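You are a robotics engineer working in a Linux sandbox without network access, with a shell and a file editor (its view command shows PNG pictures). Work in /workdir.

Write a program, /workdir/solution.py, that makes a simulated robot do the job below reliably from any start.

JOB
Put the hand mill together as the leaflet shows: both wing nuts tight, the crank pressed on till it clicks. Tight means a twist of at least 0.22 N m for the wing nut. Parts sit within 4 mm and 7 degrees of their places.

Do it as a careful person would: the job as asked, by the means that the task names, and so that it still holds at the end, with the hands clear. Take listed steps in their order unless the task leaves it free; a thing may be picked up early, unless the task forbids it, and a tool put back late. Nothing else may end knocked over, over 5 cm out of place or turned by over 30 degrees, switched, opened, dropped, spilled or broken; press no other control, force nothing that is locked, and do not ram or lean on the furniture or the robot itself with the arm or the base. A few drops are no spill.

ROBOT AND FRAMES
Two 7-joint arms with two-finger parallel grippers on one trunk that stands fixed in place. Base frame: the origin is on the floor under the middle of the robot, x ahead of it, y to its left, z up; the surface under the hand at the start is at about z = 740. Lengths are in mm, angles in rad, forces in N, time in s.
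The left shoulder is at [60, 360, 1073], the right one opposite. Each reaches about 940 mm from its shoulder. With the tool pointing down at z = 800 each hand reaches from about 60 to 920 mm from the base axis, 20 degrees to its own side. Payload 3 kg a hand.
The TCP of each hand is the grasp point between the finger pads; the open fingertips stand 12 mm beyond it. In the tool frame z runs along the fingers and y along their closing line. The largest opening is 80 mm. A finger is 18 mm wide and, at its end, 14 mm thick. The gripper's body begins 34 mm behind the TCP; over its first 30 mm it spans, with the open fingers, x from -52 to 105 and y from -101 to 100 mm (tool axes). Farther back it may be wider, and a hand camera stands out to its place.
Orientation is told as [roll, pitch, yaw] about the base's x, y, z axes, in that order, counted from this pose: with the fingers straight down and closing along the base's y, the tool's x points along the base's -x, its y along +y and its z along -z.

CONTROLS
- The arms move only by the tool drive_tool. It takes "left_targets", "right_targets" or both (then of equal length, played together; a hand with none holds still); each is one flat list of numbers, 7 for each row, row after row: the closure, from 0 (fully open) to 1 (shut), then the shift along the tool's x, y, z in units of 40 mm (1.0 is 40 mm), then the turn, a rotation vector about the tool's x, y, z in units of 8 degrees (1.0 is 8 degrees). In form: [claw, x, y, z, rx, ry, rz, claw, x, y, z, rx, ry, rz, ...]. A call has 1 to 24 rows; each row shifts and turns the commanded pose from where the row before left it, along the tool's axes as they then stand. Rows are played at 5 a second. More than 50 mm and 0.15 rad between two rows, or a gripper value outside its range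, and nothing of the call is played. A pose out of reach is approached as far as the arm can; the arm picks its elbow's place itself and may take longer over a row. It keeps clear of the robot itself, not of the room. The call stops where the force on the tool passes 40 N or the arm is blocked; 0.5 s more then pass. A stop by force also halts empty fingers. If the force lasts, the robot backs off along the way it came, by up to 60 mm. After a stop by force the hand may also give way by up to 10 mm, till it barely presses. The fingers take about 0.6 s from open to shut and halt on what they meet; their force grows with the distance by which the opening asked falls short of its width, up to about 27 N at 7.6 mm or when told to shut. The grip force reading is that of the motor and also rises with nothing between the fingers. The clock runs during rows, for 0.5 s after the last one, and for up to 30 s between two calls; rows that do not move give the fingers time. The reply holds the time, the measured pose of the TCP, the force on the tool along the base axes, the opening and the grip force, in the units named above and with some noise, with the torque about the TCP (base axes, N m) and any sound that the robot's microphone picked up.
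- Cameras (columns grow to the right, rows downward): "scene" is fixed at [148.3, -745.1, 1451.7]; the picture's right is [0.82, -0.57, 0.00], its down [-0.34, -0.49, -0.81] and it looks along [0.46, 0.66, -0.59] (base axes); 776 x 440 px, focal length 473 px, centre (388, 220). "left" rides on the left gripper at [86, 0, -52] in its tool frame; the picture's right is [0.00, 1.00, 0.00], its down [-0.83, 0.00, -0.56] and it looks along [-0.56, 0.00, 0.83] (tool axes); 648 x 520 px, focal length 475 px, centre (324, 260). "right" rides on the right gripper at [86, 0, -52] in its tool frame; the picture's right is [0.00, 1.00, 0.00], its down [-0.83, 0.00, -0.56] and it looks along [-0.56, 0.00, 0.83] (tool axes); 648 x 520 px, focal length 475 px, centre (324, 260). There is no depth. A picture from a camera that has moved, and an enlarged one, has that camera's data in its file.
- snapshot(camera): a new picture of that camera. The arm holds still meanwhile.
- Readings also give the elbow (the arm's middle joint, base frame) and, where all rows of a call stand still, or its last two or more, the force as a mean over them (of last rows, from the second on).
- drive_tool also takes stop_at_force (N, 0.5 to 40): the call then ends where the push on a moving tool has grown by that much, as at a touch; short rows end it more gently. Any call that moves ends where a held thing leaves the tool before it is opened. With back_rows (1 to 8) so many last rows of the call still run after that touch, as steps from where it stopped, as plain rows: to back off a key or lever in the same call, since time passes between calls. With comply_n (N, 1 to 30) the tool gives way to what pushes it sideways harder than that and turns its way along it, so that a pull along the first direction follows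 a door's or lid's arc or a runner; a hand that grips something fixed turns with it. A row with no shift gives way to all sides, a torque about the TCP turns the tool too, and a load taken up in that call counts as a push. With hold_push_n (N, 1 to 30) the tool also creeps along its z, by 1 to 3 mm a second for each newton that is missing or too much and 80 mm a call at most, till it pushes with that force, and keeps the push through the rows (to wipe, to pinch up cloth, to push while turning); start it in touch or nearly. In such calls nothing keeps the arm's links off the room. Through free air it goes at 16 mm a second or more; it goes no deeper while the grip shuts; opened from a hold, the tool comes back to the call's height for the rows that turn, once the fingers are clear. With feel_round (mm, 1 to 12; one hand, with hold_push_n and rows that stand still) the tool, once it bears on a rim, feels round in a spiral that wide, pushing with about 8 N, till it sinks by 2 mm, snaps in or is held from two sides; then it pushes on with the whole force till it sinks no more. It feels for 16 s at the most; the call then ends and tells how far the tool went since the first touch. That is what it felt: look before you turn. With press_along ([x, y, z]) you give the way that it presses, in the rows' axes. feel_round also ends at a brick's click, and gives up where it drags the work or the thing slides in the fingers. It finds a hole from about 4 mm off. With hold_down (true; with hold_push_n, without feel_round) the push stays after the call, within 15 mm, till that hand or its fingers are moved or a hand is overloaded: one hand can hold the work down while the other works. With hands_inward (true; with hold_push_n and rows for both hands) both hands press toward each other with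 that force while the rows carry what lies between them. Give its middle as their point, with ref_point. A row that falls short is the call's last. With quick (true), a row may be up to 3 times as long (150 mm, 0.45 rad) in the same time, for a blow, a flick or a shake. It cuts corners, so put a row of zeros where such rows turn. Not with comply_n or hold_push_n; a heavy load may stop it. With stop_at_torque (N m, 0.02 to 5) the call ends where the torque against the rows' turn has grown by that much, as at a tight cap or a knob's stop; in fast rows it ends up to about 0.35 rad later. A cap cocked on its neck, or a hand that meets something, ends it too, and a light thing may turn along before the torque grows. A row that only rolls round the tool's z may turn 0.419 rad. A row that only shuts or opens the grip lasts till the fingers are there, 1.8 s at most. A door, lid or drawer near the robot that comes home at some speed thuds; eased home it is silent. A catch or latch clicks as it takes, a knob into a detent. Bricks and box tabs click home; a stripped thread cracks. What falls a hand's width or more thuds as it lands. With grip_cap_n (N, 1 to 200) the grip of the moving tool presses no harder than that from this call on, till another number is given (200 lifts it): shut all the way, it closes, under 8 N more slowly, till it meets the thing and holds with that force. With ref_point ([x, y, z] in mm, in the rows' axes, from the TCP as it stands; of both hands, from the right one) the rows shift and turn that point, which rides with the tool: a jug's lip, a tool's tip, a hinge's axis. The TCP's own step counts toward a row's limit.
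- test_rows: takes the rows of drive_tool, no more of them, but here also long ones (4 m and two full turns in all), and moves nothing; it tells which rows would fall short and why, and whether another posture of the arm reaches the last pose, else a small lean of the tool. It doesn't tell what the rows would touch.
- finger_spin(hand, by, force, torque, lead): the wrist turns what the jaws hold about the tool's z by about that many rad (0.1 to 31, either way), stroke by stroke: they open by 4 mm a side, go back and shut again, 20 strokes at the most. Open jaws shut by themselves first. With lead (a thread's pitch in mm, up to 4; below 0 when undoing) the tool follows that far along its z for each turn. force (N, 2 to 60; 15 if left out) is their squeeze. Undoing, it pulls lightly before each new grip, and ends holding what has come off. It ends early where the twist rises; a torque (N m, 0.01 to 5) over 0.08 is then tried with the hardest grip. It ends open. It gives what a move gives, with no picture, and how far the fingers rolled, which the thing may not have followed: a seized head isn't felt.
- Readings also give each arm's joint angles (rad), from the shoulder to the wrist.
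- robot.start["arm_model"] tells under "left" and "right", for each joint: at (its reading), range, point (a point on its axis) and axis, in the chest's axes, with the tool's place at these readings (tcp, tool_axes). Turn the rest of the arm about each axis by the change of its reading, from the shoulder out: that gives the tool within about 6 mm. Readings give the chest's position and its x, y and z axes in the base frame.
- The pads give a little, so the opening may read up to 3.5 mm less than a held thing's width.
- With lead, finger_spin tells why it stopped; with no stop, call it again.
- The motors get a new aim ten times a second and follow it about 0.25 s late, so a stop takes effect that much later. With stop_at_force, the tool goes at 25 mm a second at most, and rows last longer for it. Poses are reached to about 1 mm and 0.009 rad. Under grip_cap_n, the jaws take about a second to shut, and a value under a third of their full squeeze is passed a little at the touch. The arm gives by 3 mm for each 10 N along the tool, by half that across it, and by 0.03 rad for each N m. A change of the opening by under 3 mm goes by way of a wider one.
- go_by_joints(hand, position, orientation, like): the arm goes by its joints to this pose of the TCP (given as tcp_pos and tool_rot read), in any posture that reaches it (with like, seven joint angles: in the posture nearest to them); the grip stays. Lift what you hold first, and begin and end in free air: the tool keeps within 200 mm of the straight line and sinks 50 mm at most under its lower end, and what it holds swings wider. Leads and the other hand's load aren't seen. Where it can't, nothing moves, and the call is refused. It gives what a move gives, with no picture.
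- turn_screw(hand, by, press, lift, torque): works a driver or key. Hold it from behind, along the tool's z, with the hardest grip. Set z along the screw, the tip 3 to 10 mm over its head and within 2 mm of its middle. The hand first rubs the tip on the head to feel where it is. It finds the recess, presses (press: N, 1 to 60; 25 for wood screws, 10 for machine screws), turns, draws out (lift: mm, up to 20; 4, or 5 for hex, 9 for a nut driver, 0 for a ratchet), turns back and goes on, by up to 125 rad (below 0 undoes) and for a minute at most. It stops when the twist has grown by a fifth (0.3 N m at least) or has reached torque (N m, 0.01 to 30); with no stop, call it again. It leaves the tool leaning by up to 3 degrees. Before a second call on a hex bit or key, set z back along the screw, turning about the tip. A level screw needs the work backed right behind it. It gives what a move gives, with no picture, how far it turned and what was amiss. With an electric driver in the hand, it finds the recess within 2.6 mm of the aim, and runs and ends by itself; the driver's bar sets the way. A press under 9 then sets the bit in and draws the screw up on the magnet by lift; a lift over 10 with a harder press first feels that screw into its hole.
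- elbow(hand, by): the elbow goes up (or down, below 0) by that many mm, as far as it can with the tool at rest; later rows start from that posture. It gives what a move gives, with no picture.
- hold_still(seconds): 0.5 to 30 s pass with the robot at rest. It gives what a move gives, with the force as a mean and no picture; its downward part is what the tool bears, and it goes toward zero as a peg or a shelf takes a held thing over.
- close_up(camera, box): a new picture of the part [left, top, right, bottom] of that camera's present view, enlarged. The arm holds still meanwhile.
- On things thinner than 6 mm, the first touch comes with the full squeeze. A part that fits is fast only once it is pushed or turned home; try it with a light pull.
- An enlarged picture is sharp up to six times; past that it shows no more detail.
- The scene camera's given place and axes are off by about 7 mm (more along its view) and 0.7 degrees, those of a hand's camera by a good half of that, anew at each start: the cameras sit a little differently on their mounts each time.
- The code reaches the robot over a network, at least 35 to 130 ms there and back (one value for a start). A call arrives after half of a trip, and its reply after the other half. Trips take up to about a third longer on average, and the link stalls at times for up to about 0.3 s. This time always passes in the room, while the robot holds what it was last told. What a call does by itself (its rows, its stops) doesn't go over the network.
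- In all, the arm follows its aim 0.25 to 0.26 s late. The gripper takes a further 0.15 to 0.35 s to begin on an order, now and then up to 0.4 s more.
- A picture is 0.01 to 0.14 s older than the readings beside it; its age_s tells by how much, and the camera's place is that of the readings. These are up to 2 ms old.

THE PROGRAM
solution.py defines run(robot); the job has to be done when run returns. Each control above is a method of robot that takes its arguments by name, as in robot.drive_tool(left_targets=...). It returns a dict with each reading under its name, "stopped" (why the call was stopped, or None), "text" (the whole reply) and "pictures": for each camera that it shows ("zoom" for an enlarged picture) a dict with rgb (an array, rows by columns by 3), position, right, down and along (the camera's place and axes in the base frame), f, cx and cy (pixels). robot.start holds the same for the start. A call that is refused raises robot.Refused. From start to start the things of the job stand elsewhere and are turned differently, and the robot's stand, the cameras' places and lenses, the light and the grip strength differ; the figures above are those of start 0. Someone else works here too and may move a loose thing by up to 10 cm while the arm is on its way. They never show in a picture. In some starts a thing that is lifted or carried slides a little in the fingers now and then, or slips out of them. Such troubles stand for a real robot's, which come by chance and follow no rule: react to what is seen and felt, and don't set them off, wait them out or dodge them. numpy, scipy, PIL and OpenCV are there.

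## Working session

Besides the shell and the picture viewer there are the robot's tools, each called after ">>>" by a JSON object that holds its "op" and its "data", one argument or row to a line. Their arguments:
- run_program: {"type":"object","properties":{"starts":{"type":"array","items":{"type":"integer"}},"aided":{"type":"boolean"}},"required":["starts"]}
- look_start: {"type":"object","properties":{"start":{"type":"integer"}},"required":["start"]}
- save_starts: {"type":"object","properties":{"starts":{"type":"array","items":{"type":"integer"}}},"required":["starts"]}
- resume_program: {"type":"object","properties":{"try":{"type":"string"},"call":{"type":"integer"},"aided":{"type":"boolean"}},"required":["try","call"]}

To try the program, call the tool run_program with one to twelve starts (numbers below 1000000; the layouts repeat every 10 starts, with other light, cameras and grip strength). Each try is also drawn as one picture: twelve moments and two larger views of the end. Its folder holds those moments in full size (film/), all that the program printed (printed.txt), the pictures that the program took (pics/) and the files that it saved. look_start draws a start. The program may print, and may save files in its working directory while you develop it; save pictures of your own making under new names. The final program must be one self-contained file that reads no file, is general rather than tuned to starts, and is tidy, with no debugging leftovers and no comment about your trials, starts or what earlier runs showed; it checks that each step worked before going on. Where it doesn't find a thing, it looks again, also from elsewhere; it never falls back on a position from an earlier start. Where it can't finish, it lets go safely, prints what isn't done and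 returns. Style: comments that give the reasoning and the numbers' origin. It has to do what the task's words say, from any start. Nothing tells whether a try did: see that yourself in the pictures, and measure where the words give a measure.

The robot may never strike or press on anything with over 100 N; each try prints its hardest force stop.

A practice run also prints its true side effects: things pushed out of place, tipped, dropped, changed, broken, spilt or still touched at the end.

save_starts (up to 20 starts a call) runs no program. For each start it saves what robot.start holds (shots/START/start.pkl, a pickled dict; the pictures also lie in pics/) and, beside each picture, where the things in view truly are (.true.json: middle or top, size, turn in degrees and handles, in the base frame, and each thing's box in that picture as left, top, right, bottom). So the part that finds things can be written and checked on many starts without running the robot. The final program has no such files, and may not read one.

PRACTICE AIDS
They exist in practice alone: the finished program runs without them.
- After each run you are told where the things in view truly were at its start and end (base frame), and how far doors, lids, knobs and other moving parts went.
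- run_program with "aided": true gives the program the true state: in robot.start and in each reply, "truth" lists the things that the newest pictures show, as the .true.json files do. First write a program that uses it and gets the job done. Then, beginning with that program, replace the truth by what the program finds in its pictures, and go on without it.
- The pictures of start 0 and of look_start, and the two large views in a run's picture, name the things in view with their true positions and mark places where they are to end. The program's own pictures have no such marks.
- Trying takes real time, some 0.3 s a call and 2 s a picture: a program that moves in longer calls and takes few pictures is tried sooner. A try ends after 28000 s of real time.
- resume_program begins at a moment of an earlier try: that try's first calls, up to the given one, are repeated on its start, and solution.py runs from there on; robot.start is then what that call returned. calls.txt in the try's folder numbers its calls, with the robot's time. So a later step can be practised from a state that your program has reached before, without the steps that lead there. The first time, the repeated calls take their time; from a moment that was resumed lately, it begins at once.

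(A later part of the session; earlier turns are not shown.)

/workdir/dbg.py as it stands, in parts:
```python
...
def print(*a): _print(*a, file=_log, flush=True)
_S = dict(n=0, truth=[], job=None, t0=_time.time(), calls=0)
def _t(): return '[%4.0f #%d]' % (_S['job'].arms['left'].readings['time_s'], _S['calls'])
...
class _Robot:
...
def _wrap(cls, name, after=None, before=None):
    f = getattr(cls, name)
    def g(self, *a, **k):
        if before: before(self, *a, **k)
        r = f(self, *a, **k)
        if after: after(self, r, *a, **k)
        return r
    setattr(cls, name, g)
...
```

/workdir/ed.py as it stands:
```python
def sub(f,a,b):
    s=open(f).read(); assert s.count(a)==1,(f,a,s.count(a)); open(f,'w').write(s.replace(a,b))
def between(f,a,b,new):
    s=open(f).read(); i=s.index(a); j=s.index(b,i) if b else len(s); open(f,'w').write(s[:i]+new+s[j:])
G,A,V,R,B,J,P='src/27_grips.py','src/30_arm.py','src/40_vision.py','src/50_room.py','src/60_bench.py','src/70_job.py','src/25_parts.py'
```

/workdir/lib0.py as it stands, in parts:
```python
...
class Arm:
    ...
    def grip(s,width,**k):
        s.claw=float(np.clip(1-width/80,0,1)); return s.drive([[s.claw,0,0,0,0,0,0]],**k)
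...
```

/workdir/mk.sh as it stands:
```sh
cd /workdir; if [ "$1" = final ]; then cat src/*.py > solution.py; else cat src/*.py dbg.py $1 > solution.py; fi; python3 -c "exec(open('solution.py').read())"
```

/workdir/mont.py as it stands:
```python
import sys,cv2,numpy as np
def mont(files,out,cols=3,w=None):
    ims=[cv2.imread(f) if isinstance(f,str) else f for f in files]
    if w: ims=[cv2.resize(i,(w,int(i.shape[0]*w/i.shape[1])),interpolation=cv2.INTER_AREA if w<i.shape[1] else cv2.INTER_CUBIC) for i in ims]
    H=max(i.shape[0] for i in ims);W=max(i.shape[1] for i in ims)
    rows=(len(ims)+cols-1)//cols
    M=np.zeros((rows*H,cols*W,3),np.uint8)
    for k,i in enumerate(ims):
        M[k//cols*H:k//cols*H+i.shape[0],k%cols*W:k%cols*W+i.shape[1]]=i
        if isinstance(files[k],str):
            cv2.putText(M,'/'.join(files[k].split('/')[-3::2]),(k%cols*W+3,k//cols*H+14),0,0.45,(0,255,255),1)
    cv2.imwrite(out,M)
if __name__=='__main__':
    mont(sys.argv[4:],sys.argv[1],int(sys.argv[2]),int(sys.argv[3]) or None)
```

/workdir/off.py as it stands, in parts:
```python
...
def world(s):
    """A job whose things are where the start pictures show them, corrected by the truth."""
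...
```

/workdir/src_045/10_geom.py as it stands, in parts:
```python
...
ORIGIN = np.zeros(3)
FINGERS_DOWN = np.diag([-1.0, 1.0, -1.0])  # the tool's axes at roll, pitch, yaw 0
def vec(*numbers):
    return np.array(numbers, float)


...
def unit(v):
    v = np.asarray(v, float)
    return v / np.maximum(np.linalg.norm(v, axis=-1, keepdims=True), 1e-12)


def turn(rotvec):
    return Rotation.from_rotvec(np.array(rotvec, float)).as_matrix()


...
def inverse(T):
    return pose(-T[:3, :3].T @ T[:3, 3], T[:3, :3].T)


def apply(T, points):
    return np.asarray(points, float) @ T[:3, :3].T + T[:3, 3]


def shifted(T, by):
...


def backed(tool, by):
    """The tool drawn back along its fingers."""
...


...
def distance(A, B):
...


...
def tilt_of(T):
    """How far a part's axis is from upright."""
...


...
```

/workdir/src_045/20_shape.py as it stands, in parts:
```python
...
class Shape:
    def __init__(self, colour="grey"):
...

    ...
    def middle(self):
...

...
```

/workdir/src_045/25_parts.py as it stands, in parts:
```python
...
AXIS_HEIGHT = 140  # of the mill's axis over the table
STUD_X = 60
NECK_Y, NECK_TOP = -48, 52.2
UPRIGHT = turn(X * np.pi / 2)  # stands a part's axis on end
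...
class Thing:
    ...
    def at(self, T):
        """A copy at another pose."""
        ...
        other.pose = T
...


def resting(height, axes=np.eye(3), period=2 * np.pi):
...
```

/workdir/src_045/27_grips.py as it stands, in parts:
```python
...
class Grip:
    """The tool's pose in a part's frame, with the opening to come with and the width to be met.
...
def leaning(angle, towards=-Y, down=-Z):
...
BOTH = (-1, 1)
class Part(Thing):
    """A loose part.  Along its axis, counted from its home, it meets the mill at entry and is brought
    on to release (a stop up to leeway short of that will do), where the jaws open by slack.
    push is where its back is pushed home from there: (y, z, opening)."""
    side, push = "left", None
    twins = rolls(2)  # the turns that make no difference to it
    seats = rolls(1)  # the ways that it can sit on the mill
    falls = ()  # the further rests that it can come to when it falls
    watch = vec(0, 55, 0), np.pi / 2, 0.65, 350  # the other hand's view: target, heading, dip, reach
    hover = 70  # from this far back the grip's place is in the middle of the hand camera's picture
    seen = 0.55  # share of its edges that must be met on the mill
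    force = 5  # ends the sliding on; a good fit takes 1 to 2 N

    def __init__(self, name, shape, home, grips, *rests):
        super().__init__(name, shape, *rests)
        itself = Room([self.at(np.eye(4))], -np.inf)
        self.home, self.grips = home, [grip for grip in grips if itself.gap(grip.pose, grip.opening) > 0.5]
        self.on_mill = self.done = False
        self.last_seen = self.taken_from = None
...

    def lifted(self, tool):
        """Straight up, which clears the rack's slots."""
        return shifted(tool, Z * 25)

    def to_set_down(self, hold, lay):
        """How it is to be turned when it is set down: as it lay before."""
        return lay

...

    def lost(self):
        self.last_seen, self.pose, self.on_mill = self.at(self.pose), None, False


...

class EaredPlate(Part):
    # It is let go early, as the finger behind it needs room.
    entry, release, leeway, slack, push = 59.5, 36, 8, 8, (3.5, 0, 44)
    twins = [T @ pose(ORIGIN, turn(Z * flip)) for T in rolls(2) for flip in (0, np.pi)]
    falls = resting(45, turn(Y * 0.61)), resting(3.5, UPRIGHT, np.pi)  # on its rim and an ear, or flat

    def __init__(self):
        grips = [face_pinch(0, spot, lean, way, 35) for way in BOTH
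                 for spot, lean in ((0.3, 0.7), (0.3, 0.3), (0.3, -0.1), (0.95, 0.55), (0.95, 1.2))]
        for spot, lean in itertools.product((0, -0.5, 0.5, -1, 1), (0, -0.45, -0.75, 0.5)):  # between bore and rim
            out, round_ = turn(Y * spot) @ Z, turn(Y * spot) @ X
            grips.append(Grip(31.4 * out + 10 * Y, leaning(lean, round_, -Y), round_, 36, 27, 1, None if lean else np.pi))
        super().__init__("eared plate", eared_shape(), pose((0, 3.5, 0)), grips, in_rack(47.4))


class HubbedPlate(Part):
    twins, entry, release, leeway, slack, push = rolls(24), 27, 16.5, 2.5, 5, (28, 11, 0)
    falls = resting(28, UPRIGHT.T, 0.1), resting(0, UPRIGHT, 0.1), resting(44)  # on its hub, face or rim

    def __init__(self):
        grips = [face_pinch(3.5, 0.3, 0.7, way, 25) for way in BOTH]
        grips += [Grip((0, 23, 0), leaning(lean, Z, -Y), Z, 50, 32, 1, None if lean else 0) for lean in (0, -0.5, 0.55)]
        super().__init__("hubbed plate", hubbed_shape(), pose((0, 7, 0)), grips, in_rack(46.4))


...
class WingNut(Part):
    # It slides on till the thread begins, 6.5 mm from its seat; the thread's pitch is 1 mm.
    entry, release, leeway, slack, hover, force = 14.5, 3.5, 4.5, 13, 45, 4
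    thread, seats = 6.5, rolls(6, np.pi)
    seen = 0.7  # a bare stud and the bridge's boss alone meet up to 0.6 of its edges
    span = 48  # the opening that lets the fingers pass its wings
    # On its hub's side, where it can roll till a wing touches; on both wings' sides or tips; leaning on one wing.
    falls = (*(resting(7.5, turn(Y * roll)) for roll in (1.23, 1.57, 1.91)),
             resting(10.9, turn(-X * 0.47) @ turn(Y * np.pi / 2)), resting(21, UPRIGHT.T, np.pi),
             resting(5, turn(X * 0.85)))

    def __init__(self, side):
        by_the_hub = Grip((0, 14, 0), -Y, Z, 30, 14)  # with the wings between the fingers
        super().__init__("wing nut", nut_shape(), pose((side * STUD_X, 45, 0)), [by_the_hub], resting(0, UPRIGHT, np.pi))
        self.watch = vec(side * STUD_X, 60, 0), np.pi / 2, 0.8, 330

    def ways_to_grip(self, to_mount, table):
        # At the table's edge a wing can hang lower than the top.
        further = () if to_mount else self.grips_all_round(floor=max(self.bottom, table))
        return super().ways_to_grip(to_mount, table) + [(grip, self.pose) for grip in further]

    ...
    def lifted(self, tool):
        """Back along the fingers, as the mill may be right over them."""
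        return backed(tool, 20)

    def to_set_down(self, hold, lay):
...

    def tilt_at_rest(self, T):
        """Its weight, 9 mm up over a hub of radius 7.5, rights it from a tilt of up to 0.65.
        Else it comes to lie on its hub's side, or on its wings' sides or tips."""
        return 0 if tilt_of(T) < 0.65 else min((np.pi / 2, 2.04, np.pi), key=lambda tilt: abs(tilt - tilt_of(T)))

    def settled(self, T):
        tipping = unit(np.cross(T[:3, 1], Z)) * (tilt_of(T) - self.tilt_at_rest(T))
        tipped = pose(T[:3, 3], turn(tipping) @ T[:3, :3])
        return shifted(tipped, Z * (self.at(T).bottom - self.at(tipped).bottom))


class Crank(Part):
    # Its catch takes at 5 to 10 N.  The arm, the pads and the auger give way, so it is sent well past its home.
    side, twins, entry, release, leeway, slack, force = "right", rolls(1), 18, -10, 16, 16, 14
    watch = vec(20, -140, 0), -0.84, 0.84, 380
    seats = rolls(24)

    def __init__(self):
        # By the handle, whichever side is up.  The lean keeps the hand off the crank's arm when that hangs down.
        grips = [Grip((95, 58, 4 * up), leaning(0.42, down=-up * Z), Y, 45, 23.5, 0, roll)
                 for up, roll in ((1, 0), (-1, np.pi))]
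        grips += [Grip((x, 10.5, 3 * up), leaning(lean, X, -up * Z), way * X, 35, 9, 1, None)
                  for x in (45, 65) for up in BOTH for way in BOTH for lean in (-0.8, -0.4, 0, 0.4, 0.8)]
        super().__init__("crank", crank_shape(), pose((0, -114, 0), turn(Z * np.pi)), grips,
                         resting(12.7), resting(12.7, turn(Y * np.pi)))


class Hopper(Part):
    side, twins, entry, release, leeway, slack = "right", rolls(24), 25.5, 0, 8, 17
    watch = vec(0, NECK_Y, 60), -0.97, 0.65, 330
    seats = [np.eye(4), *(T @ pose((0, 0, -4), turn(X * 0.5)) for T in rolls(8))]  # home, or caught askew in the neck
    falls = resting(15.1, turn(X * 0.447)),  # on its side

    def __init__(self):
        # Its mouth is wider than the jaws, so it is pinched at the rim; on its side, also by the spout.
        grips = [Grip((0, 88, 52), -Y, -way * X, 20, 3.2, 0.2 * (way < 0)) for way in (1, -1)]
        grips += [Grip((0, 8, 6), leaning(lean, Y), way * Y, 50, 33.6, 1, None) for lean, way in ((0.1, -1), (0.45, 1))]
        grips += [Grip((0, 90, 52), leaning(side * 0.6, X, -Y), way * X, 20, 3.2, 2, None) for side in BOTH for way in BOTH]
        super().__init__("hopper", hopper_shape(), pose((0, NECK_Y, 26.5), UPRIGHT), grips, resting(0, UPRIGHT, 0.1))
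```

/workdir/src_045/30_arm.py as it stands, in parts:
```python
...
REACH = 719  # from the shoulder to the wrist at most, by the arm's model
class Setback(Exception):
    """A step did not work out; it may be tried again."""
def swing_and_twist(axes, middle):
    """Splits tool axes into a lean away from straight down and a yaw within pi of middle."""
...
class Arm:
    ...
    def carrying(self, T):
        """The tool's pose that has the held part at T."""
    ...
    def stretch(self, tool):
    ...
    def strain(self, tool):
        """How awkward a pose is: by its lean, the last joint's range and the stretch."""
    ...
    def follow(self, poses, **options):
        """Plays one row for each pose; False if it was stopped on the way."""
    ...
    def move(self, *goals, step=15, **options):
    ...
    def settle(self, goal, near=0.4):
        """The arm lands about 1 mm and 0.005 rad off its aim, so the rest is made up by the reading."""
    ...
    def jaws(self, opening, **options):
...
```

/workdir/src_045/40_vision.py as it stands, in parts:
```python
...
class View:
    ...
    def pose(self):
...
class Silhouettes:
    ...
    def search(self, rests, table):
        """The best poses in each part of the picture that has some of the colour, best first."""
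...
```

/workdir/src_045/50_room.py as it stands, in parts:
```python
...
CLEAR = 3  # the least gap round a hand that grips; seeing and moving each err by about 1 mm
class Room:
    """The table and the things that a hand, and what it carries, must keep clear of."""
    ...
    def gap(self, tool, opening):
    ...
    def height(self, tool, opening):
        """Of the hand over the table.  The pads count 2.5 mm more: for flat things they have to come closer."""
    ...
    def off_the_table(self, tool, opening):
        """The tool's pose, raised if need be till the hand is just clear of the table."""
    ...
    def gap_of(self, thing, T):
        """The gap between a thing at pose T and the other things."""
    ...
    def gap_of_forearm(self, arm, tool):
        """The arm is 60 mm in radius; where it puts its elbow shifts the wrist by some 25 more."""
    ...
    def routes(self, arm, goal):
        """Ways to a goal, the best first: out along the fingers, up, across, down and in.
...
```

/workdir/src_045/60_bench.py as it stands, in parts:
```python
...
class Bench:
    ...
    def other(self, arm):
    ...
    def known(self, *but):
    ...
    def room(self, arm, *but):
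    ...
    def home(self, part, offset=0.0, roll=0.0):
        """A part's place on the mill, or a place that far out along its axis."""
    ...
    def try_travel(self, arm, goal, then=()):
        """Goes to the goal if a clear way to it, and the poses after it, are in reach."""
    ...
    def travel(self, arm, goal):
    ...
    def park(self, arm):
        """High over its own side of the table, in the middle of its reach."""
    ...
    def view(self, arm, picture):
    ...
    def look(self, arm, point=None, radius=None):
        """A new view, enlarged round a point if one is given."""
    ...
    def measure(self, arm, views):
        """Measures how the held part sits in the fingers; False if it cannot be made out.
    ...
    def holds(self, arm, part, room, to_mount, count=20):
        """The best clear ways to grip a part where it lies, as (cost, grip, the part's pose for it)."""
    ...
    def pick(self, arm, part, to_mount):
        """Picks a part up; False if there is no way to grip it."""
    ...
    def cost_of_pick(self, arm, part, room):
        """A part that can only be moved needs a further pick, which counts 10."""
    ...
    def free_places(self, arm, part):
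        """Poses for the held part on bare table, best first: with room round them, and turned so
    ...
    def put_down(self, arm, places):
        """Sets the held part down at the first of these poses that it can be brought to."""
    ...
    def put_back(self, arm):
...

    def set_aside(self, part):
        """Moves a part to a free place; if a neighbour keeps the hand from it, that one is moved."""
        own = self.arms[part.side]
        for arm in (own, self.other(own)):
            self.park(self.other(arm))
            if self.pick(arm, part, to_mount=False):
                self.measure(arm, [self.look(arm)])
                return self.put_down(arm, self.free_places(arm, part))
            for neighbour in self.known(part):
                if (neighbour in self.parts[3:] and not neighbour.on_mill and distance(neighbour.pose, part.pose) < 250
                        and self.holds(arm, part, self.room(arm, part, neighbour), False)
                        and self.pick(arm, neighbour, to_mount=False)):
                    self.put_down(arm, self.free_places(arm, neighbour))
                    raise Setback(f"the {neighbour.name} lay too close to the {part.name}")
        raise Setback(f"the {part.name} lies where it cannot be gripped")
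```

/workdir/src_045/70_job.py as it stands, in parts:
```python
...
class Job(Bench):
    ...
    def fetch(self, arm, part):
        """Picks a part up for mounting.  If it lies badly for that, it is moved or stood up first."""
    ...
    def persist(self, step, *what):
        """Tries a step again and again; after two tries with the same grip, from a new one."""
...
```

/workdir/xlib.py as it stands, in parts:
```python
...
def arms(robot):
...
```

```bash
cd /workdir; for s in 115 117; do grep -B8 -A8 "did not get hold" runs/045_start$s/log.txt | cut -c1-170; echo; done; grep -B6 -A16 "slipped" runs/045_start120/log.txt | cut -c1-170; cat slips.py
```

```text
[ 221 #175]  held hubbed plate e0.86  slide [-0.5 -0.4 -2.3] [-1.5 16.  -5.7] rel [ 0.1 37.3  0.2] [ 4.6  2.5 -2.2]  [19, 20]
[ 228 #181] on hubbed plate [16.7  0.9  5.1]
[ 241 #188]    touch left left [-0.4 -5.7 -0.6] F [ 0.3  1.2 -0.9] w 0.0
[ 244 #190] pushed hubbed plate [0.7 0.  0. ]
[ 244 #192]  inspect hubbed plate e0.83  [-0.   1.8  2.1]  [21, 22]
[ 244 #192] == DONE hubbed plate real 309
[ 249 #196] saw bridge [707.9  72.4 749.9] s1.50  23
[ 263 #205] LOST bridge [707.9  72.4 749.9] []
Trying again: the fingers did not get hold of the bridge.
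[ 278 #215] examine bridge True s1.66 e0.71  [714.8   8.3 749.9] tilt 91  [24, 25, 26]
[ 287 #219] saw bridge [715.1   8.3 750.1] s1.41  27
[ 302 #231] pick bridge True 19.0 4
[ 306 #235]  held bridge e0.82  slide [-0.4 -0.2 -0.6] [-0.3 -4.1 -8.9] rel [-0.6 68.3 -0.5] [-2.  -9.5 -8.2]  [28, 29]
[ 310 #241]  held bridge e0.82  slide [-0.3 -0.2 -0.8] [-2.4 -7.1 -8.6] rel [ 0.1 62.4 -0.3] [-2.2 -5.  -0.6]  [30, 31]
[ 318 #247] on bridge [8.3 1.3 1.7]
[ 331 #257]    touch left left [-0.9 -6.8  0.9] F [-0.7  1.6 -0.4] w 0.0
[ 333 #259] pushed bridge [1.8 0.  0. ]

[ 258 #210]  held hubbed plate e0.85  slide [-1.4 -0.4  0.7] [-2.3 30.4 -0.3] rel [-0.7 37.1  0.2] [-1.2  2.3  1.2]  [22, 23]
[ 264 #216]    touch left left [ 0.  -2.2  0.3] F [ 0.2  1.1 -4.6] w 7.1
[ 264 #216] on hubbed plate [18.6  0.4  1.5]
[ 279 #225] pushed hubbed plate [0.1 0.  0. ]
[ 279 #227]  inspect hubbed plate e0.83  [-0.1  1.8  1.7]  [24, 25]
[ 279 #227] == DONE hubbed plate real 343
[ 283 #231] saw bridge [730.2 165.5 750.4] s1.50  26
[ 296 #240] LOST bridge [730.2 165.5 750.4] []
Trying again: the fingers did not get hold of the bridge.
[ 312 #250] examine bridge True s1.69 e0.72  [730.1  72.5 750. ] tilt 90  [27, 28, 29]
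[ 321 #254] saw bridge [730.4  72.4 750.4] s1.42  30
[ 336 #265] pick bridge True 19.4 0
[ 340 #269]  held bridge e0.81  slide [-0.5 -0.9  0.2] [-9.   6.9  5. ] rel [-1.3 69.3 -0.3] [-9.6  8.7  0.3]  [31, 32]
[ 345 #277]  held bridge e0.82  slide [-0.8 -0.9  0.3] [-11.9   4.8   1.6] rel [ 0.3 63.7 -0.4] [ 0.5  4.7 -2.8]  [33, 34]
[ 350 #284]  held bridge e0.81  slide [-0.7 -0.9  0.5] [-13.7   5.5   3.7] rel [ 0.1 57.6  0.1] [-1.3  1.4 -2. ]  [35, 36]
[ 357 #290] on bridge [7.8 0.3 2.4]
[ 367 #297]    touch left left [-1.7 -6.1 -0.3] F [0.  1.2 0.1] w 0.0

[ 958 #690]  inspect wing nut e0.85  [0.1 0.5 5.6]  [50, 51]
[ 958 #690] == DONE wing nut real 959
[ 964 #694] saw crank [ 660.4 -439.   752.6] s1.59  52
[ 980 #707] pick crank True 23.3 1
     [ 980 #709] STOP stopped in row 9 (right hand): the held thing left the tool; the commanded pose is now the measured one [] [0.5 0.9 0.2] [ 723.1 -397.8  837.6] 0.1
[ 982 #709] LOST crank [ 679.6 -372.6  833.5] []
Trying again: the crank slipped out of the fingers.
[1000 #719] examine crank True s1.61 e0.71  [ 651.9 -416.7  752.8] tilt 90  [53, 54, 55]
[1009 #723] saw crank [ 651.7 -416.3  752.8] s1.62  56
[1022 #733] pick crank True 23.9 1
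[1031 #740]  held crank e0.80  slide [ 0.  -0.5 -0.2] [13.3  2.6 -0.9] rel [-0.3 36.2 -1.3] [ 9.5 -2.6 -3.8]  [57, 58]
[1036 #748]  held crank e0.79  slide [ 0.3 -0.1  1.1] [11.   6.1 -0.7] rel [ 0.4 27.8  0.9] [-4.8  2.8  2.2]  [59, 60]
[1039 #753]  held crank e0.79  slide [ 0.4 -0.2  0.9] [12.6  5.7 -1.6] rel [-0.  23.  -0.5] [ 2.8 -1.3  1.7]  [61, 62]
     [1044 #759] STOP None ['heard: snap'] [  2.8 -11.4  -1.6] [ 746.2 -298.2  886. ] 23.9
[1046 #759] on crank [-2.9  1.1 11.9]
[1048 #761]    force [ 3.6 -9.  -3. ] [ 745.9 -298.4  886.5] 23.9
[1050 #763]    force [ 3.  -5.6 -2.6] [ 745.8 -298.7  885.6] 23.9
[1052 #765]    force [ 2.6 -3.7 -2.8] [ 745.4 -298.9  885.6] 23.9
[1054 #767]    force [ 1.9 -1.6 -2.7] [ 745.1 -299.   885.5] 23.9
[1056 #769]    force [ 0.3  2.3 -2.8] [ 744.2 -300.3  885.6] 23.9
[1058 #771]    force [ 0.2  3.2 -1. ] [ 744.1 -301.6  885.2] 23.9
[1077 #782]  inspect crank e0.71  [-1.2  0.4  8.1]  [63, 64]
[1077 #782] == DONE crank real 1069

# dev: the test itself opens the fingers once for some parts, to practise the recoveries
_getattr = _Robot.__getattr__
def _ga(self, name):
    call = _getattr(self, name)
    if name != 'drive_tool': return call
    def drive(**k):
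        j = _S['job']
        if 'rng' not in _S:
            _S['rng'] = rng = np.random.default_rng(int(self.start['pictures']['left']['rgb'].sum()))
            _S['when'] = {i: rng.uniform(1, 22) for i in range(8) if rng.random() < ODDS[i]}; _S['since'] = {}
            print('slips', _S['when'])
        key = 'left_targets' if 'left_targets' in k else 'right_targets'; arm = j.arms[key[:-8]]
        if arm.held and not arm.held.on_mill and j.parts.index(arm.held) in _S['when']:
            i = j.parts.index(arm.held); now = arm.readings['time_s']; t = now - _S['since'].setdefault(i, now)
            n = len(k[key]) // 7
            if t + 0.2 * n + 0.5 > _S['when'][i]:
                m = int(np.clip((_S['when'].pop(i) - t) / 0.2, 1, n))
                r = call(**{**k, key: k[key][:7 * m]})
                c = 1 - min(r[arm.side + '_opening'] + 10, 80) / 80
                call(**{key: [c, 0, 0, 0, 0, 0, 0] * 6})
                r = call(**{key: [1, 0, 0, 0, 0, 0, 0]})
                print(_t(), 'LET SLIP', arm.held.name, r[arm.side + '_tcp_pos'], r[arm.side + '_opening'])
                return r
        return call(**k)
    return drive
_Robot.__getattr__ = _ga
```

```bash
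cd /workdir; cat > t24.py <<'E'
exec(open('off.py').read())
from multiprocessing import Pool
def setup(s,k):
    j=world(s)
    for q in j.parts[:k]: q.pose=j.home(q,0,np.pi/2*isinstance(q,Crank)); q.on_mill=q.done=True
    return j,j.parts[k]
def one(a):
    s,k,r,n,mode=a; rng=np.random.default_rng(n)
    j,p=setup(s,k); rests=(*p.rests,*p.falls)
    arm=j.arms[p.side]; room=j.room(arm,p); rest,per=rests[r]; m0=p.middle; T0=p.pose
    for _ in range(400):
        if mode=='moved':
            a=rng.uniform(0,7); T=pose(m0+rng.uniform(50,100)*vec(np.cos(a),np.sin(a),0),turn(Z*rng.uniform(-.4,.4)))@shifted(T0,-m0)
        else:
            c=(j.home(p,p.entry+10)@pose(p.shape.middle))[:3,3]
            c=c[:2]+rng.normal(0,35,2) if mode=='mill' else m0[:2]+(c[:2]-m0[:2])*rng.uniform(0,1)+rng.normal(0,30,2)
            yaw=rng.uniform(0,7) if k!=3 and k!=0 else rng.normal(0,.35)
            T=pose((*c,740),turn(Z*yaw))@shifted(rest,-apply(rest,p.shape.middle)*(1,1,0))
        if room.gap_of(p,T)>4 and apply(T,p.shape.skin)[:,0].min()>j.mill.pose[0,3]-135: break
    p.pose=T; xy=p.middle-j.mill.pose[:3,3]
    def ok(a,m,*b): return [(c,g) for c,g,T in j.holds(a,p,j.room(a,p,*b),m) if abs(swing_and_twist((T@g.pose)[:3,:3],a.easy_yaw)[1]-a.easy_yaw)<2.7]
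    if ok(arm,True): return 'direct',xy
    for a in (arm,j.other(arm)):
        if ok(a,False): return ('own' if a is arm else 'other'),xy
    return ('neighbour' if any(ok(arm,False,q) for q in j.parts[max(k+1,3):] if distance(q.pose,T)<250) else 'none'),xy
if __name__=='__main__':
    import collections
    cases=eval(sys.argv[1]); N=int(sys.argv[2])
    with Pool(2) as P:
        for mode,k,r in cases:
            t0=time.time(); R=P.map(one,[(n%10,k,r,n+100*r,mode) for n in range(N)])
            print(mode,k,r,dict(collections.Counter(x[0] for x in R)),'none:',[np.round(x[1][:2]).astype(int).tolist() for x in R if x[0]=='none'][:10],'%.0fs'%(time.time()-t0),flush=True)
E
timeout 550 python3 t24.py "[('moved',k,0) for k in (0,3,4,5,6,7)]+[(m,k,r) for m in ('mill','way') for k,r in ((0,0),(1,2),(2,2),(3,0),(6,0),(7,0),(7,1))]" 60
```

```text
moved 0 0 {'direct': 57, 'own': 3} none: [] 4s
moved 3 0 {'direct': 56, 'other': 2, 'none': 2} none: [[143, 39], [173, 97]] 5s
moved 4 0 {'direct': 36, 'own': 23, 'none': 1} none: [[42, 35]] 10s
moved 5 0 {'direct': 45, 'own': 14, 'none': 1} none: [[-50, 25]] 9s
moved 6 0 {'direct': 48, 'neighbour': 7, 'own': 5} none: [] 4s
moved 7 0 {'direct': 59, 'own': 1} none: [] 6s
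mill 0 0 {'own': 7, 'none': 8, 'neighbour': 12, 'direct': 33} none: [[-95, 27], [71, 4], [-61, 46], [-49, 51], [98, -3], [25, 52], [-44, 61], [-19, 93]] 7s
mill 1 2 {'none': 24, 'own': 17, 'neighbour': 14, 'direct': 5} none: [[11, 58], [68, 52], [-42, 57], [77, 46], [100, 15], [31, 64], [83, 45], [26, 64], [-5, 12], [109, 30]] 11s
mill 2 2 {'own': 26, 'none': 20, 'neighbour': 11, 'direct': 3} none: [[57, 55], [-20, 56], [52, 69], [40, 65], [48, 66], [47, 55], [-27, 56], [109, 15], [-55, 64], [-11, 56]] 21s
mill 3 0 {'direct': 50, 'neighbour': 3, 'none': 7} none: [[-28, 44], [24, 56], [-15, 51], [11, 54], [-32, 21], [-16, 69], [51, 47]] 6s
mill 6 0 {'own': 27, 'direct': 20, 'neighbour': 10, 'none': 3} none: [[26, -159], [-21, -134], [-35, -168]] 6s
mill 7 0 {'own': 27, 'none': 18, 'direct': 15} none: [[23, 38], [20, 37], [-2, 40], [-31, 45], [73, -22], [34, 28], [75, -17], [-2, 51], [32, 56], [73, -49]] 25s
mill 7 1 {'none': 23, 'own': 14, 'direct': 21, 'other': 2} none: [[70, -103], [72, -109], [27, 58], [96, -22], [21, 47], [81, -105], [49, -107], [82, -98], [106, -36], [84, -106]] 11s
way 0 0 {'direct': 59, 'neighbour': 1} none: [] 3s
way 1 2 {'direct': 32, 'neighbour': 6, 'own': 19, 'none': 3} none: [[6, 57], [219, 214], [252, 223]] 5s
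way 2 2 {'direct': 42, 'own': 14, 'none': 3, 'neighbour': 1} none: [[-9, 55], [70, 71], [49, 66]] 7s
way 3 0 {'direct': 56, 'own': 1, 'none': 2, 'other': 1} none: [[5, 53], [25, 54]] 5s
way 6 0 {'own': 32, 'direct': 25, 'neighbour': 3} none: [] 4s
way 7 0 {'direct': 51, 'own': 8, 'none': 1} none: [[69, -68]] 8s
way 7 1 {'own': 22, 'direct': 16, 'none': 22} none: [[51, -130], [43, -176], [88, -105], [66, -111], [129, -174], [81, -224], [169, -218], [95, -160], [87, -232], [113, -104]] 8s
```

```bash
cd /workdir; cat > e2.py <<'E'
from ed import *
between(G,"    def to_set_down(self, hold, lay):\n        \"\"\"How it is","    def lost(self):",'''    def tilt_at_rest(self, T):
        return next((rest for limit, rest in self.tipping if tilt_of(T) < limit), tilt_of(T))

    def to_set_down(self, hold, lay):
        """How it is to be turned when it is set down: as upright as the table lets the hand lean
        it, if that tips it over to a better rest, and else as it lay before."""
        lean = np.clip(np.arctan2(hold[0, 1], -hold[2, 1]), *self.leans)
        stood = pose(ORIGIN, turn(Y * lean) @ FINGERS_DOWN) @ hold
        return stood if self.tipping and self.tilt_at_rest(stood) < tilt_of(lay) - 0.55 else lay

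    def settled(self, T):
        """The pose that it comes to when it is let go at T."""
        fall = unit(np.cross(T[:3, 1], Z)) * (tilt_of(T) - self.tilt_at_rest(T))
        tipped = pose(T[:3, 3], turn(fall) @ T[:3, :3])
        return shifted(tipped, Z * (self.at(T).bottom - self.at(tipped).bottom))

''')
between(G,"\n    def to_set_down(self, hold, lay):\n        \"\"\"As upright","\n\nclass Crank","")
sub(G,"""    falls = ()  # the further rests that it can come to when it falls
""","""    falls = ()  # the further rests that it can come to when it falls
    tipping = ()  # pairs: let go at a tilt under the first, it comes to rest at the second
    leans = -0.64, 0.95  # beyond these the hand's camera or its body meets the table before the part does
""")
sub(G,"""             resting(5, turn(X * 0.85)))
""","""             resting(5, turn(X * 0.85)))
    # Its weight, 9 mm up over a hub of radius 7.5, rights it from a tilt of up to 0.65.
    tipping = (0.65, 0), (1.8, np.pi / 2), (2.6, 2.04), (4, np.pi)
""")
sub(G,"""resting(44)  # on its hub, face or rim
""","""resting(44)  # on its hub, face or rim
    tipping, leans = ((1.4, 0), (1.65, np.pi / 2), (4, np.pi)), (-0.9, 0.95)
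""")
sub(G,"""        super().__init__("hubbed plate",""","""        # On its hub it has to be turned over.  It is wider than the jaws, so they take it across a chord.
        grips.append(Grip((0, 3.5, 38), leaning(0.95, -Z, Y), -Y, 80, 75, 1, None))
        super().__init__("hubbed plate",""")
sub(G,"""    falls = resting(15.1, turn(X * 0.447)),  # on its side
""","""    falls = resting(15.1, turn(X * 0.447)), resting(85, UPRIGHT.T, 0.1)  # on its side or its mouth
    tipping = (0.25, 0), (2.0, 1.124), (4, np.pi)
""")
sub(G,"""for lean, way in ((0.1, -1), (0.45, 1))]""","""for lean in (0.1, 0.3, 0.45) for way in BOTH]""")
E
python3 e2.py; sh mk.sh; cat > t25.py <<'E'
exec(open('t24.py').read().split("def one")[0])
for k,r,xy in ((2,1,(40,230)),(2,1,(120,200)),(7,2,(-25,-380)),(7,2,(80,-250))):
    j,p=setup(4,k); rest,_=(*p.rests,*p.falls)[r]
    p.pose=pose(apply(j.mill.pose,(*xy,-140)))@rest; arm=j.arms[p.side]
    H=j.holds(arm,p,j.room(arm,p),False)
    print(p.name,xy,len(H),[(round(c,1),p.grips.index(g)) for c,g,T in H[:8]])
    for g in {g for _,g,_ in H}:
        T=p.to_set_down(inverse(g.pose),p.pose); print('   grip',p.grips.index(g),'tilt',np.degrees(tilt_of(T)), np.degrees(p.tilt_at_rest(T)))
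    c,g,T=H[0]; arm.held,arm.grip,arm.hold=p,g,inverse(g.pose); p.taken_from=p.pose=T
    F=j.free_places(arm,p); print('   places',len(F),[ (np.round(T[:3,3]), round(j.room(arm).height(arm.carrying(T),g.opening),1)) for T in F[:2]])
E
python3 t25.py
```

```text
hubbed plate (40, 230) 6 [(np.float64(1.1), 5), (np.float64(1.2), 5), (np.float64(1.9), 5), (np.float64(2.4), 5), (np.float64(2.7), 5), (np.float64(3.2), 5)]
   grip 5 tilt 74.0028079007977 0.0
   places 68 [(array([597., 240., 782.]), np.float64(29.0)), (array([597., 280., 782.]), np.float64(29.0))]
hubbed plate (120, 200) 4 [(np.float64(1.8), 5), (np.float64(1.9), 5), (np.float64(2.5), 5), (np.float64(2.7), 5)]
   grip 5 tilt 74.0028079007977 0.0
   places 65 [(array([597., 240., 782.]), np.float64(29.0)), (array([757., 120., 782.]), np.float64(29.0))]
hopper (-25, -380) 20 [(0.2, 5), (0.2, 5), (0.2, 5), (0.2, 5), (np.float64(0.3), 5), (np.float64(0.4), 5), (np.float64(1.0), 5), (np.float64(1.2), 5)]
   grip 5 tilt 79.11380189251436 64.40045617270454
   grip 6 tilt 61.35211024345885 64.40045617270454
   places 80 [(array([ 580., -530.,  778.]), np.float64(23.7)), (array([ 620., -530.,  778.]), np.float64(23.7))]
hopper (80, -250) 17 [(np.float64(0.3), 5), (np.float64(1.0), 5), (np.float64(1.2), 3), (np.float64(1.2), 3), (np.float64(1.3), 6), (np.float64(1.3), 6), (np.float64(1.3), 6), (np.float64(1.3), 6)]
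   grip 5 tilt 79.11380189251436 64.40045617270454
   grip 3 tilt 70.51943496555202 64.40045617270454
   grip 6 tilt 61.35211024345885 64.40045617270454
   places 80 [(array([ 620., -530.,  778.]), np.float64(23.7)), (array([ 580., -530.,  778.]), np.float64(23.7))]
```

```bash
cd /workdir; cat > e3.py <<'E'
from ed import *
between(B,"    def set_aside(self, part):","",'''    def behind(self, arm, part, shift, room):
        """The easiest clear pose from which the shut fingers can push a part by shift, or None."""
        way, aside, itself = unit(shift), unit(np.cross(Z, shift)), Room([part], self.table)
        skin = apply(part.pose, part.shape.skin) - part.middle
        tools = []
        for off in np.array([0, -0.15, 0.15]) * part.shape.size:
            met = skin[(np.abs(skin @ aside - off) < 15) & (skin[:, 2] + part.middle[2] < part.bottom + 30)]
            if len(met):
                tips = part.middle * (1, 1, 0) + off * aside + ((met @ way).min() - 20) * way + self.table * Z
                for yaw, lean in itertools.product(np.arange(12) * np.pi / 6, (-0.55, 0, 0.5, 0.9)):
                    tool = room.off_the_table(backed(pose(tips, turn(Z * yaw) @ turn(Y * lean) @ FINGERS_DOWN), 12), 0)
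                    tools.append((arm.strain(tool) + abs(off) / 10, tool))
        for _, tool in sorted(tools, key=first):
            coming = [backed(tool, by) for by in (0, 25, 50)]
            passed = [*coming, *(shifted(there, share * shift) for there in coming[::2] for share in (0.5, 1))]
            if (all(arm.stretch(there) < REACH and room.gap(there, 0) > CLEAR and room.gap_of_forearm(arm, there) > CLEAR
                    for there in passed) and all(itself.gap(there, 0) > CLEAR for there in coming)):
                return tool
        return None

    def shoves(self, part):
        """Ways to push a part over the table, as (arm, the tool's first pose, its shift), first
        those after which the part can be gripped.  It is kept 25 mm from the table's near edge."""
        own, found = self.arms[part.side], []
        room = Room(self.known(part), self.table)
        for heading in np.arange(12) * np.pi / 6:
            way = turn(Z * heading) @ X
            for length in (25, 50, 75, 100):
                there = part.at(shifted(part.pose, length * way))
                edge = apply(inverse(self.mill.pose) @ there.pose, part.shape.skin)[:, 0].min() - TABLE_EDGE
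                if room.gap_of(part, there.pose) < min(room.gap_of(part, part.pose), CLEAR) or edge < 25:
                    break
                for arm in (own, self.other(own)):
                    tool = self.behind(arm, part, (length + 8) * way, room)
                    if tool is not None:
                        cost = self.cost_of_pick(own, there, room) - distance(there.pose, self.mill.pose) / 30
                        found.append((cost + arm.strain(tool), (arm, tool, (length + 8) * way)))
                        break
        return [shove for _, shove in sorted(found, key=first)]

    def shove(self, part):
        """Pushes a part out of a place where it cannot be gripped; False if there is no way to."""
        for arm, tool, shift in self.shoves(part):
            self.park(self.other(arm))
            arm.jaws(0)
            if self.try_travel(arm, backed(tool, 50), then=[tool, shifted(tool, shift)]):
                arm.settle(backed(tool, 50), near=0.7)
                if arm.move(tool, step=5, stop_at_force=5):
                    arm.move(shifted(tool, shift), step=5, stop_at_force=10)
                part.pose = shifted(part.pose, (arm.tool - tool)[:3, 3] * (1, 1, 0))
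                part.lost()
                arm.move(backed(arm.tool, 50), step=8)
                return True
        return False

    def set_aside(self, part):
        """Moves a part to a free place.  If a neighbour keeps the hands from it, that one is moved;
        if the mill does, the part is pushed out."""
        own = self.arms[part.side]
        for arm in (own, self.other(own)):
            self.park(self.other(arm))
            if self.pick(arm, part, to_mount=False):
                self.measure(arm, [self.look(arm)])
                return self.put_down(arm, self.free_places(arm, part))
            for neighbour in self.known(part):
                if (neighbour in self.parts[3:] and not neighbour.on_mill and distance(neighbour.pose, part.pose) < 250
                        and self.holds(arm, part, self.room(arm, part, neighbour), False)
                        and self.pick(arm, neighbour, to_mount=False)):
                    self.put_down(arm, self.free_places(arm, neighbour))
                    raise Setback(f"the {neighbour.name} lay too close to the {part.name}")
        if self.shove(part):
            raise Setback(f"the {part.name} had to be pushed into the open")
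        raise Setback(f"the {part.name} lies where it cannot be gripped")
''')
sub(P,"STUD_X = 60\n","TABLE_EDGE = -140  # the x of the table's near edge\nSTUD_X = 60\n")
E
python3 e3.py; sh mk.sh; python3 - <<'E'
s=open('t24.py').read()
s=s.replace("""    return ('neighbour' if any(ok(arm,False,q) for q in j.parts[max(k+1,3):] if distance(q.pose,T)<250) else 'none'),xy""",
"""    if any(ok(arm,False,q) for q in j.parts[max(k+1,3):] if distance(q.pose,T)<250): return 'neighbour',xy
    for rep in (1,2,3):
        t0=time.time(); S=j.shoves(p)
        if not S: return 'none',xy
        p.pose=shifted(p.pose,S[0][2]-8*unit(S[0][2]))
        if ok(arm,False) or ok(j.other(arm),False) or any(ok(arm,False,q) for q in j.parts[max(k+1,3):] if distance(q.pose,p.pose)<250): return 'shove%d'%rep,xy
    return 'stuck',xy""").replace("x[0]=='none'","x[0] in ('none','stuck')")
open('t24.py','w').write(s)
E
timeout 570 python3 t24.py "[('moved',3,0)]+[(m,k,r) for m in ('mill',) for k,r in ((0,0),(1,2),(2,2),(3,0),(6,0),(7,1))]" 40
```

```text
moved 3 0 {'direct': 38, 'other': 2} none: [] 3s
mill 0 0 {'own': 6, 'shove1': 3, 'neighbour': 9, 'none': 2, 'direct': 19, 'stuck': 1} none: [[71, 4], [98, -3], [25, 52]] 48s
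mill 1 2 {'none': 10, 'stuck': 3, 'own': 11, 'neighbour': 8, 'shove1': 4, 'direct': 3, 'shove2': 1} none: [[11, 58], [68, 52], [-42, 57], [77, 46], [100, 15], [83, 45], [26, 64], [-5, 12], [109, 30], [17, 66]] 67s
mill 2 2 {'own': 18, 'shove1': 6, 'none': 6, 'stuck': 2, 'neighbour': 6, 'direct': 2} none: [[-20, 56], [52, 69], [40, 65], [47, 55], [-27, 56], [109, 15], [-11, 56], [125, 17]] 96s
mill 3 0 {'direct': 35, 'neighbour': 2, 'shove1': 3} none: [] 24s
mill 6 0 {'own': 18, 'direct': 12, 'neighbour': 8, 'shove1': 2} none: [] 16s
mill 7 1 {'stuck': 4, 'own': 9, 'direct': 16, 'none': 6, 'other': 2, 'shove2': 1, 'shove1': 2} none: [[70, -103], [72, -109], [27, 58], [81, -105], [49, -107], [82, -98], [106, -36], [84, -106], [30, 48], [90, -78]] 311s
```

```bash
cd /workdir; python3 - <<'E'
s=open('t24.py').read()
s=s.replace("""    if any(ok(arm,False,q) for q in j.parts[max(k+1,3):] if distance(q.pose,T)<250): return 'neighbour',xy
""","""    for q in j.parts[max(k+1,3):]: q.pose=None
    if ok(arm,False) or ok(j.other(arm),False): return 'neighbour',xy
""").replace(" or any(ok(arm,False,q) for q in j.parts[max(k+1,3):] if distance(q.pose,p.pose)<250)","")
open('t24.py','w').write(s)
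E
timeout 570 python3 t24.py "[(m,k,r) for m in ('mill',) for k,r in ((0,0),(1,2),(2,2),(2,1))]" 40
```

```text
mill 0 0 {'own': 6, 'neighbour': 10, 'shove1': 4, 'direct': 19, 'shove2': 1} none: [] 32s
mill 1 2 {'shove1': 11, 'stuck': 4, 'own': 11, 'shove3': 1, 'neighbour': 8, 'none': 2, 'direct': 3} none: [[68, 52], [100, 15], [83, 45], [-5, 12], [18, 56], [32, 56]] 99s
mill 2 2 {'own': 18, 'shove1': 12, 'neighbour': 6, 'none': 2, 'direct': 2} none: [[109, 15], [125, 17]] 89s
mill 2 1 {'other': 10, 'neighbour': 12, 'own': 18} none: [] 4s
```

```bash
cd /workdir; cat > e4.py <<'E'
from ed import *
sub(G,'''        """Straight up, which clears the rack's slots."""
        return shifted(tool, Z * 25)
''','''        """Back along the fingers, as the mill may be right over them."""
        return backed(tool, 22)
''')
sub(G,'''
    def lifted(self, tool):
        """Back along the fingers, as the mill may be right over them."""
        return backed(tool, 20)
''','')
sub(G,'''class EaredPlate(Part):''','''class Plate(Part):
    def lifted(self, tool):
        """On edge it goes straight up, out of the rack's slot."""
        return shifted(tool, Z * 25) if abs(self.pose[2, 1]) < 0.5 else super().lifted(tool)


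class EaredPlate(Plate):''')
sub(G,"class HubbedPlate(Part):","class HubbedPlate(Plate):")
E
python3 e4.py; sh mk.sh; timeout 570 python3 t24.py "[(m,k,r) for m in ('mill',) for k,r in ((0,0),(1,2),(2,2),(3,0),(7,2))]" 40
```

```text
mill 0 0 {'own': 6, 'neighbour': 10, 'shove1': 4, 'direct': 19, 'shove2': 1} none: [] 30s
mill 1 2 {'shove1': 10, 'stuck': 4, 'own': 11, 'shove3': 1, 'neighbour': 9, 'none': 2, 'direct': 3} none: [[68, 52], [100, 15], [83, 45], [-5, 12], [18, 56], [32, 56]] 93s
mill 2 2 {'own': 24, 'shove1': 6, 'neighbour': 7, 'none': 1, 'direct': 2} none: [[125, 17]] 49s
mill 3 0 {'direct': 37, 'shove1': 2, 'own': 1} none: [] 12s
mill 7 2 {'own': 25, 'none': 11, 'shove1': 3, 'other': 1} none: [[17, -17], [100, -106], [15, -21], [2, -73], [-9, -65], [-8, -31], [6, -54], [18, -50], [43, -113], [-13, -26]] 133s
```

```bash
cd /workdir; cat > e5.py <<'E'
from ed import *
between(B,"    def set_aside(self, part):","",'''    def carry_off(self, arm, part):
        """Moves a part to a free place; False if this arm cannot grip it."""
        self.park(self.other(arm))
        if not self.pick(arm, part, to_mount=False):
            return False
        self.measure(arm, [self.look(arm)])
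        self.put_down(arm, self.free_places(arm, part))
        return True

    def set_aside(self, part):
        """Gets a part to a better place.  If its own hand cannot grip it, the neighbours within
        that hand's half width are moved; then the other hand tries, and at last it is pushed."""
        own = self.arms[part.side]
        if self.carry_off(own, part):
            return
        loose = [other for other in self.known(part) if other in self.parts[3:] and not other.on_mill]
        gaps = [(Room([other], self.table).gap_of(part, part.pose), other) for other in loose]
        for gap, neighbour in sorted(gaps, key=first):
            if gap < 100 and self.carry_off(self.arms[neighbour.side], neighbour):
                return
        if not (self.carry_off(self.other(own), part) or self.shove(part)):
            raise Setback(f"the {part.name} lies where it cannot be gripped")
''')
E
python3 e5.py; sh mk.sh; grep -n "set_aside" src/*.py
```

```text
src/60_bench.py:425:    def set_aside(self, part):
src/70_job.py:216:            self.set_aside(part)
src/70_job.py:253:            self.set_aside(part)
```

```bash
cd /workdir; cat > e6.py <<'E'
from ed import *
sub(B,"""self.carry_off(self.arms[neighbour.side], neighbour):
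                return
        if not (self.carry_off(self.other(own), part) or self.shove(part)):
            raise Setback(f"the {part.name} lies where it cannot be gripped")
""","""self.carry_off(self.arms[neighbour.side], neighbour):
                raise Setback(f"the {neighbour.name} lay too close to the {part.name}")
        if not self.carry_off(self.other(own), part):
            raise Setback(f"the {part.name} " + ("had to be pushed" if self.shove(part) else "cannot be got at"))
""")
E
python3 e6.py
cat >> dbg.py <<'E'
_wrap(Bench, 'shove', lambda self, r, p: print(_t(), 'shove', p.name, r))
def _persist(self, step, *what):
    last = []
    for tries in range(TRIES):
        try:
            if tries and tries % 2 == 0:
                for arm in self.arms.values():
                    if not (arm.held and arm.held.on_mill):
                        self.put_back(arm); self.park(arm)
            return step(*what)
        except Setback as setback:
            last.append(str(setback))
            if tries == TRIES - 1 or (len(last) > 1 and len(set(last[-2:])) == 1 and re.search('not to be seen|got at', last[-1])): raise
            print(f"Trying again: {setback}.")
Job.persist = _persist
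E
cat > drops.py <<'E'


# dev: the test itself opens the fingers on parts again and again, to practise the recovery
_getattr = _Robot.__getattr__
def _ga(self, name):
    call = _getattr(self, name)
    if name != 'drive_tool': return call
    def drive(**k):
        j = _S['job']; rng = _S.setdefault('rng', np.random.default_rng(int(self.start['pictures']['left']['rgb'].sum()) + SEED))
        key = 'left_targets' if 'left_targets' in k else 'right_targets'; arm = j.arms[key[:-8]]
        if arm.held and _S.get('drop') is not None:
            n = len(k[key]) // 7
            if _S['drop'] < n:
                m = max(int(_S['drop']), 1); _S['drop'] = None
                r = call(**{**k, key: k[key][:7 * m]})
                c = 1 - min(r[arm.side + '_opening'] + 12, 80) / 80
                call(**{key: [c, 0, 0, 0, 0, 0, 0] * 7})
                print(_t(), 'LET SLIP', arm.held.name, r[arm.side + '_tcp_pos'])
                part, arm.held = arm.held, None
                arm.readings.update(call(**{key: [c, 0, 0, -0.25, 0, 0, 0] * 4})); arm.closure = c
                part.pose = arm.tool @ arm.hold; part.lost(); raise Setback('dev drop')
            _S['drop'] -= n
        return call(**k)
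    return drive
_Robot.__getattr__ = _ga
def _take(self, part):
    arm = self.arms[part.side]
    if not (arm.held is part and arm.grip.roll is not None): self.fetch(arm, part)
def _assemble(self):
    self.persist(self.find_mill, [self.view(self.arms[side], self.robot.start["pictures"][side]) for side in ("right", "left")])
    self.persist(self.survey)
    global TRIES
    TRIES = 8; rng = _S['rng']
    for i, drops in PLAN:
        part = self.parts[i]; arm = self.arms[part.side]
        try:
            for k in range(abs(drops) + 1):
                t0 = arm.readings['time_s']
                self.persist(self._take, part)
                print(_t(), '#### %s in mounting grip after %.0f s' % (part.name, arm.readings['time_s'] - t0))
                if k == abs(drops) or _time.time() - _S['t0'] > LIMIT: break
                try:
                    if drops < 0 and k == 0 and i == 2:
                        T = pose(apply(self.mill.pose, (90, 260, -85)), turn(-X * 0.6))
                        self.travel(arm, arm.carrying(T)); _S['drop'] = 0; arm.follow([arm.tool] * 2)
                    goal = arm.carrying(self.home(part, part.entry + 16, arm.grip.roll))
                    n = len(next(self.room(arm).routes(arm, goal)))
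                    _S['drop'] = rng.uniform(2, n * 1.1)
                    self.travel(arm, goal); _S['drop'] = 0; arm.follow([arm.tool] * 2)
                except Setback as e: print('dev:', e); _S['drop'] = None
            if i in MOUNT_THESE: self.persist(self.mount, part)
            else: self.put_back(arm)
        except Setback as e:
            print(_t(), '#### UNRECOVERED', e)
            if i in MOUNT_THESE: break
        self.park(arm)
Job._take = _take; Job.assemble = _assemble
E
(echo "PLAN=[(7,4),(0,0),(1,0),(2,-3)]; MOUNT_THESE=(0,1,2); LIMIT=1000; SEED=0"; cat drops.py) > x.py; sh mk.sh x.py
```

```text
(no output)
```

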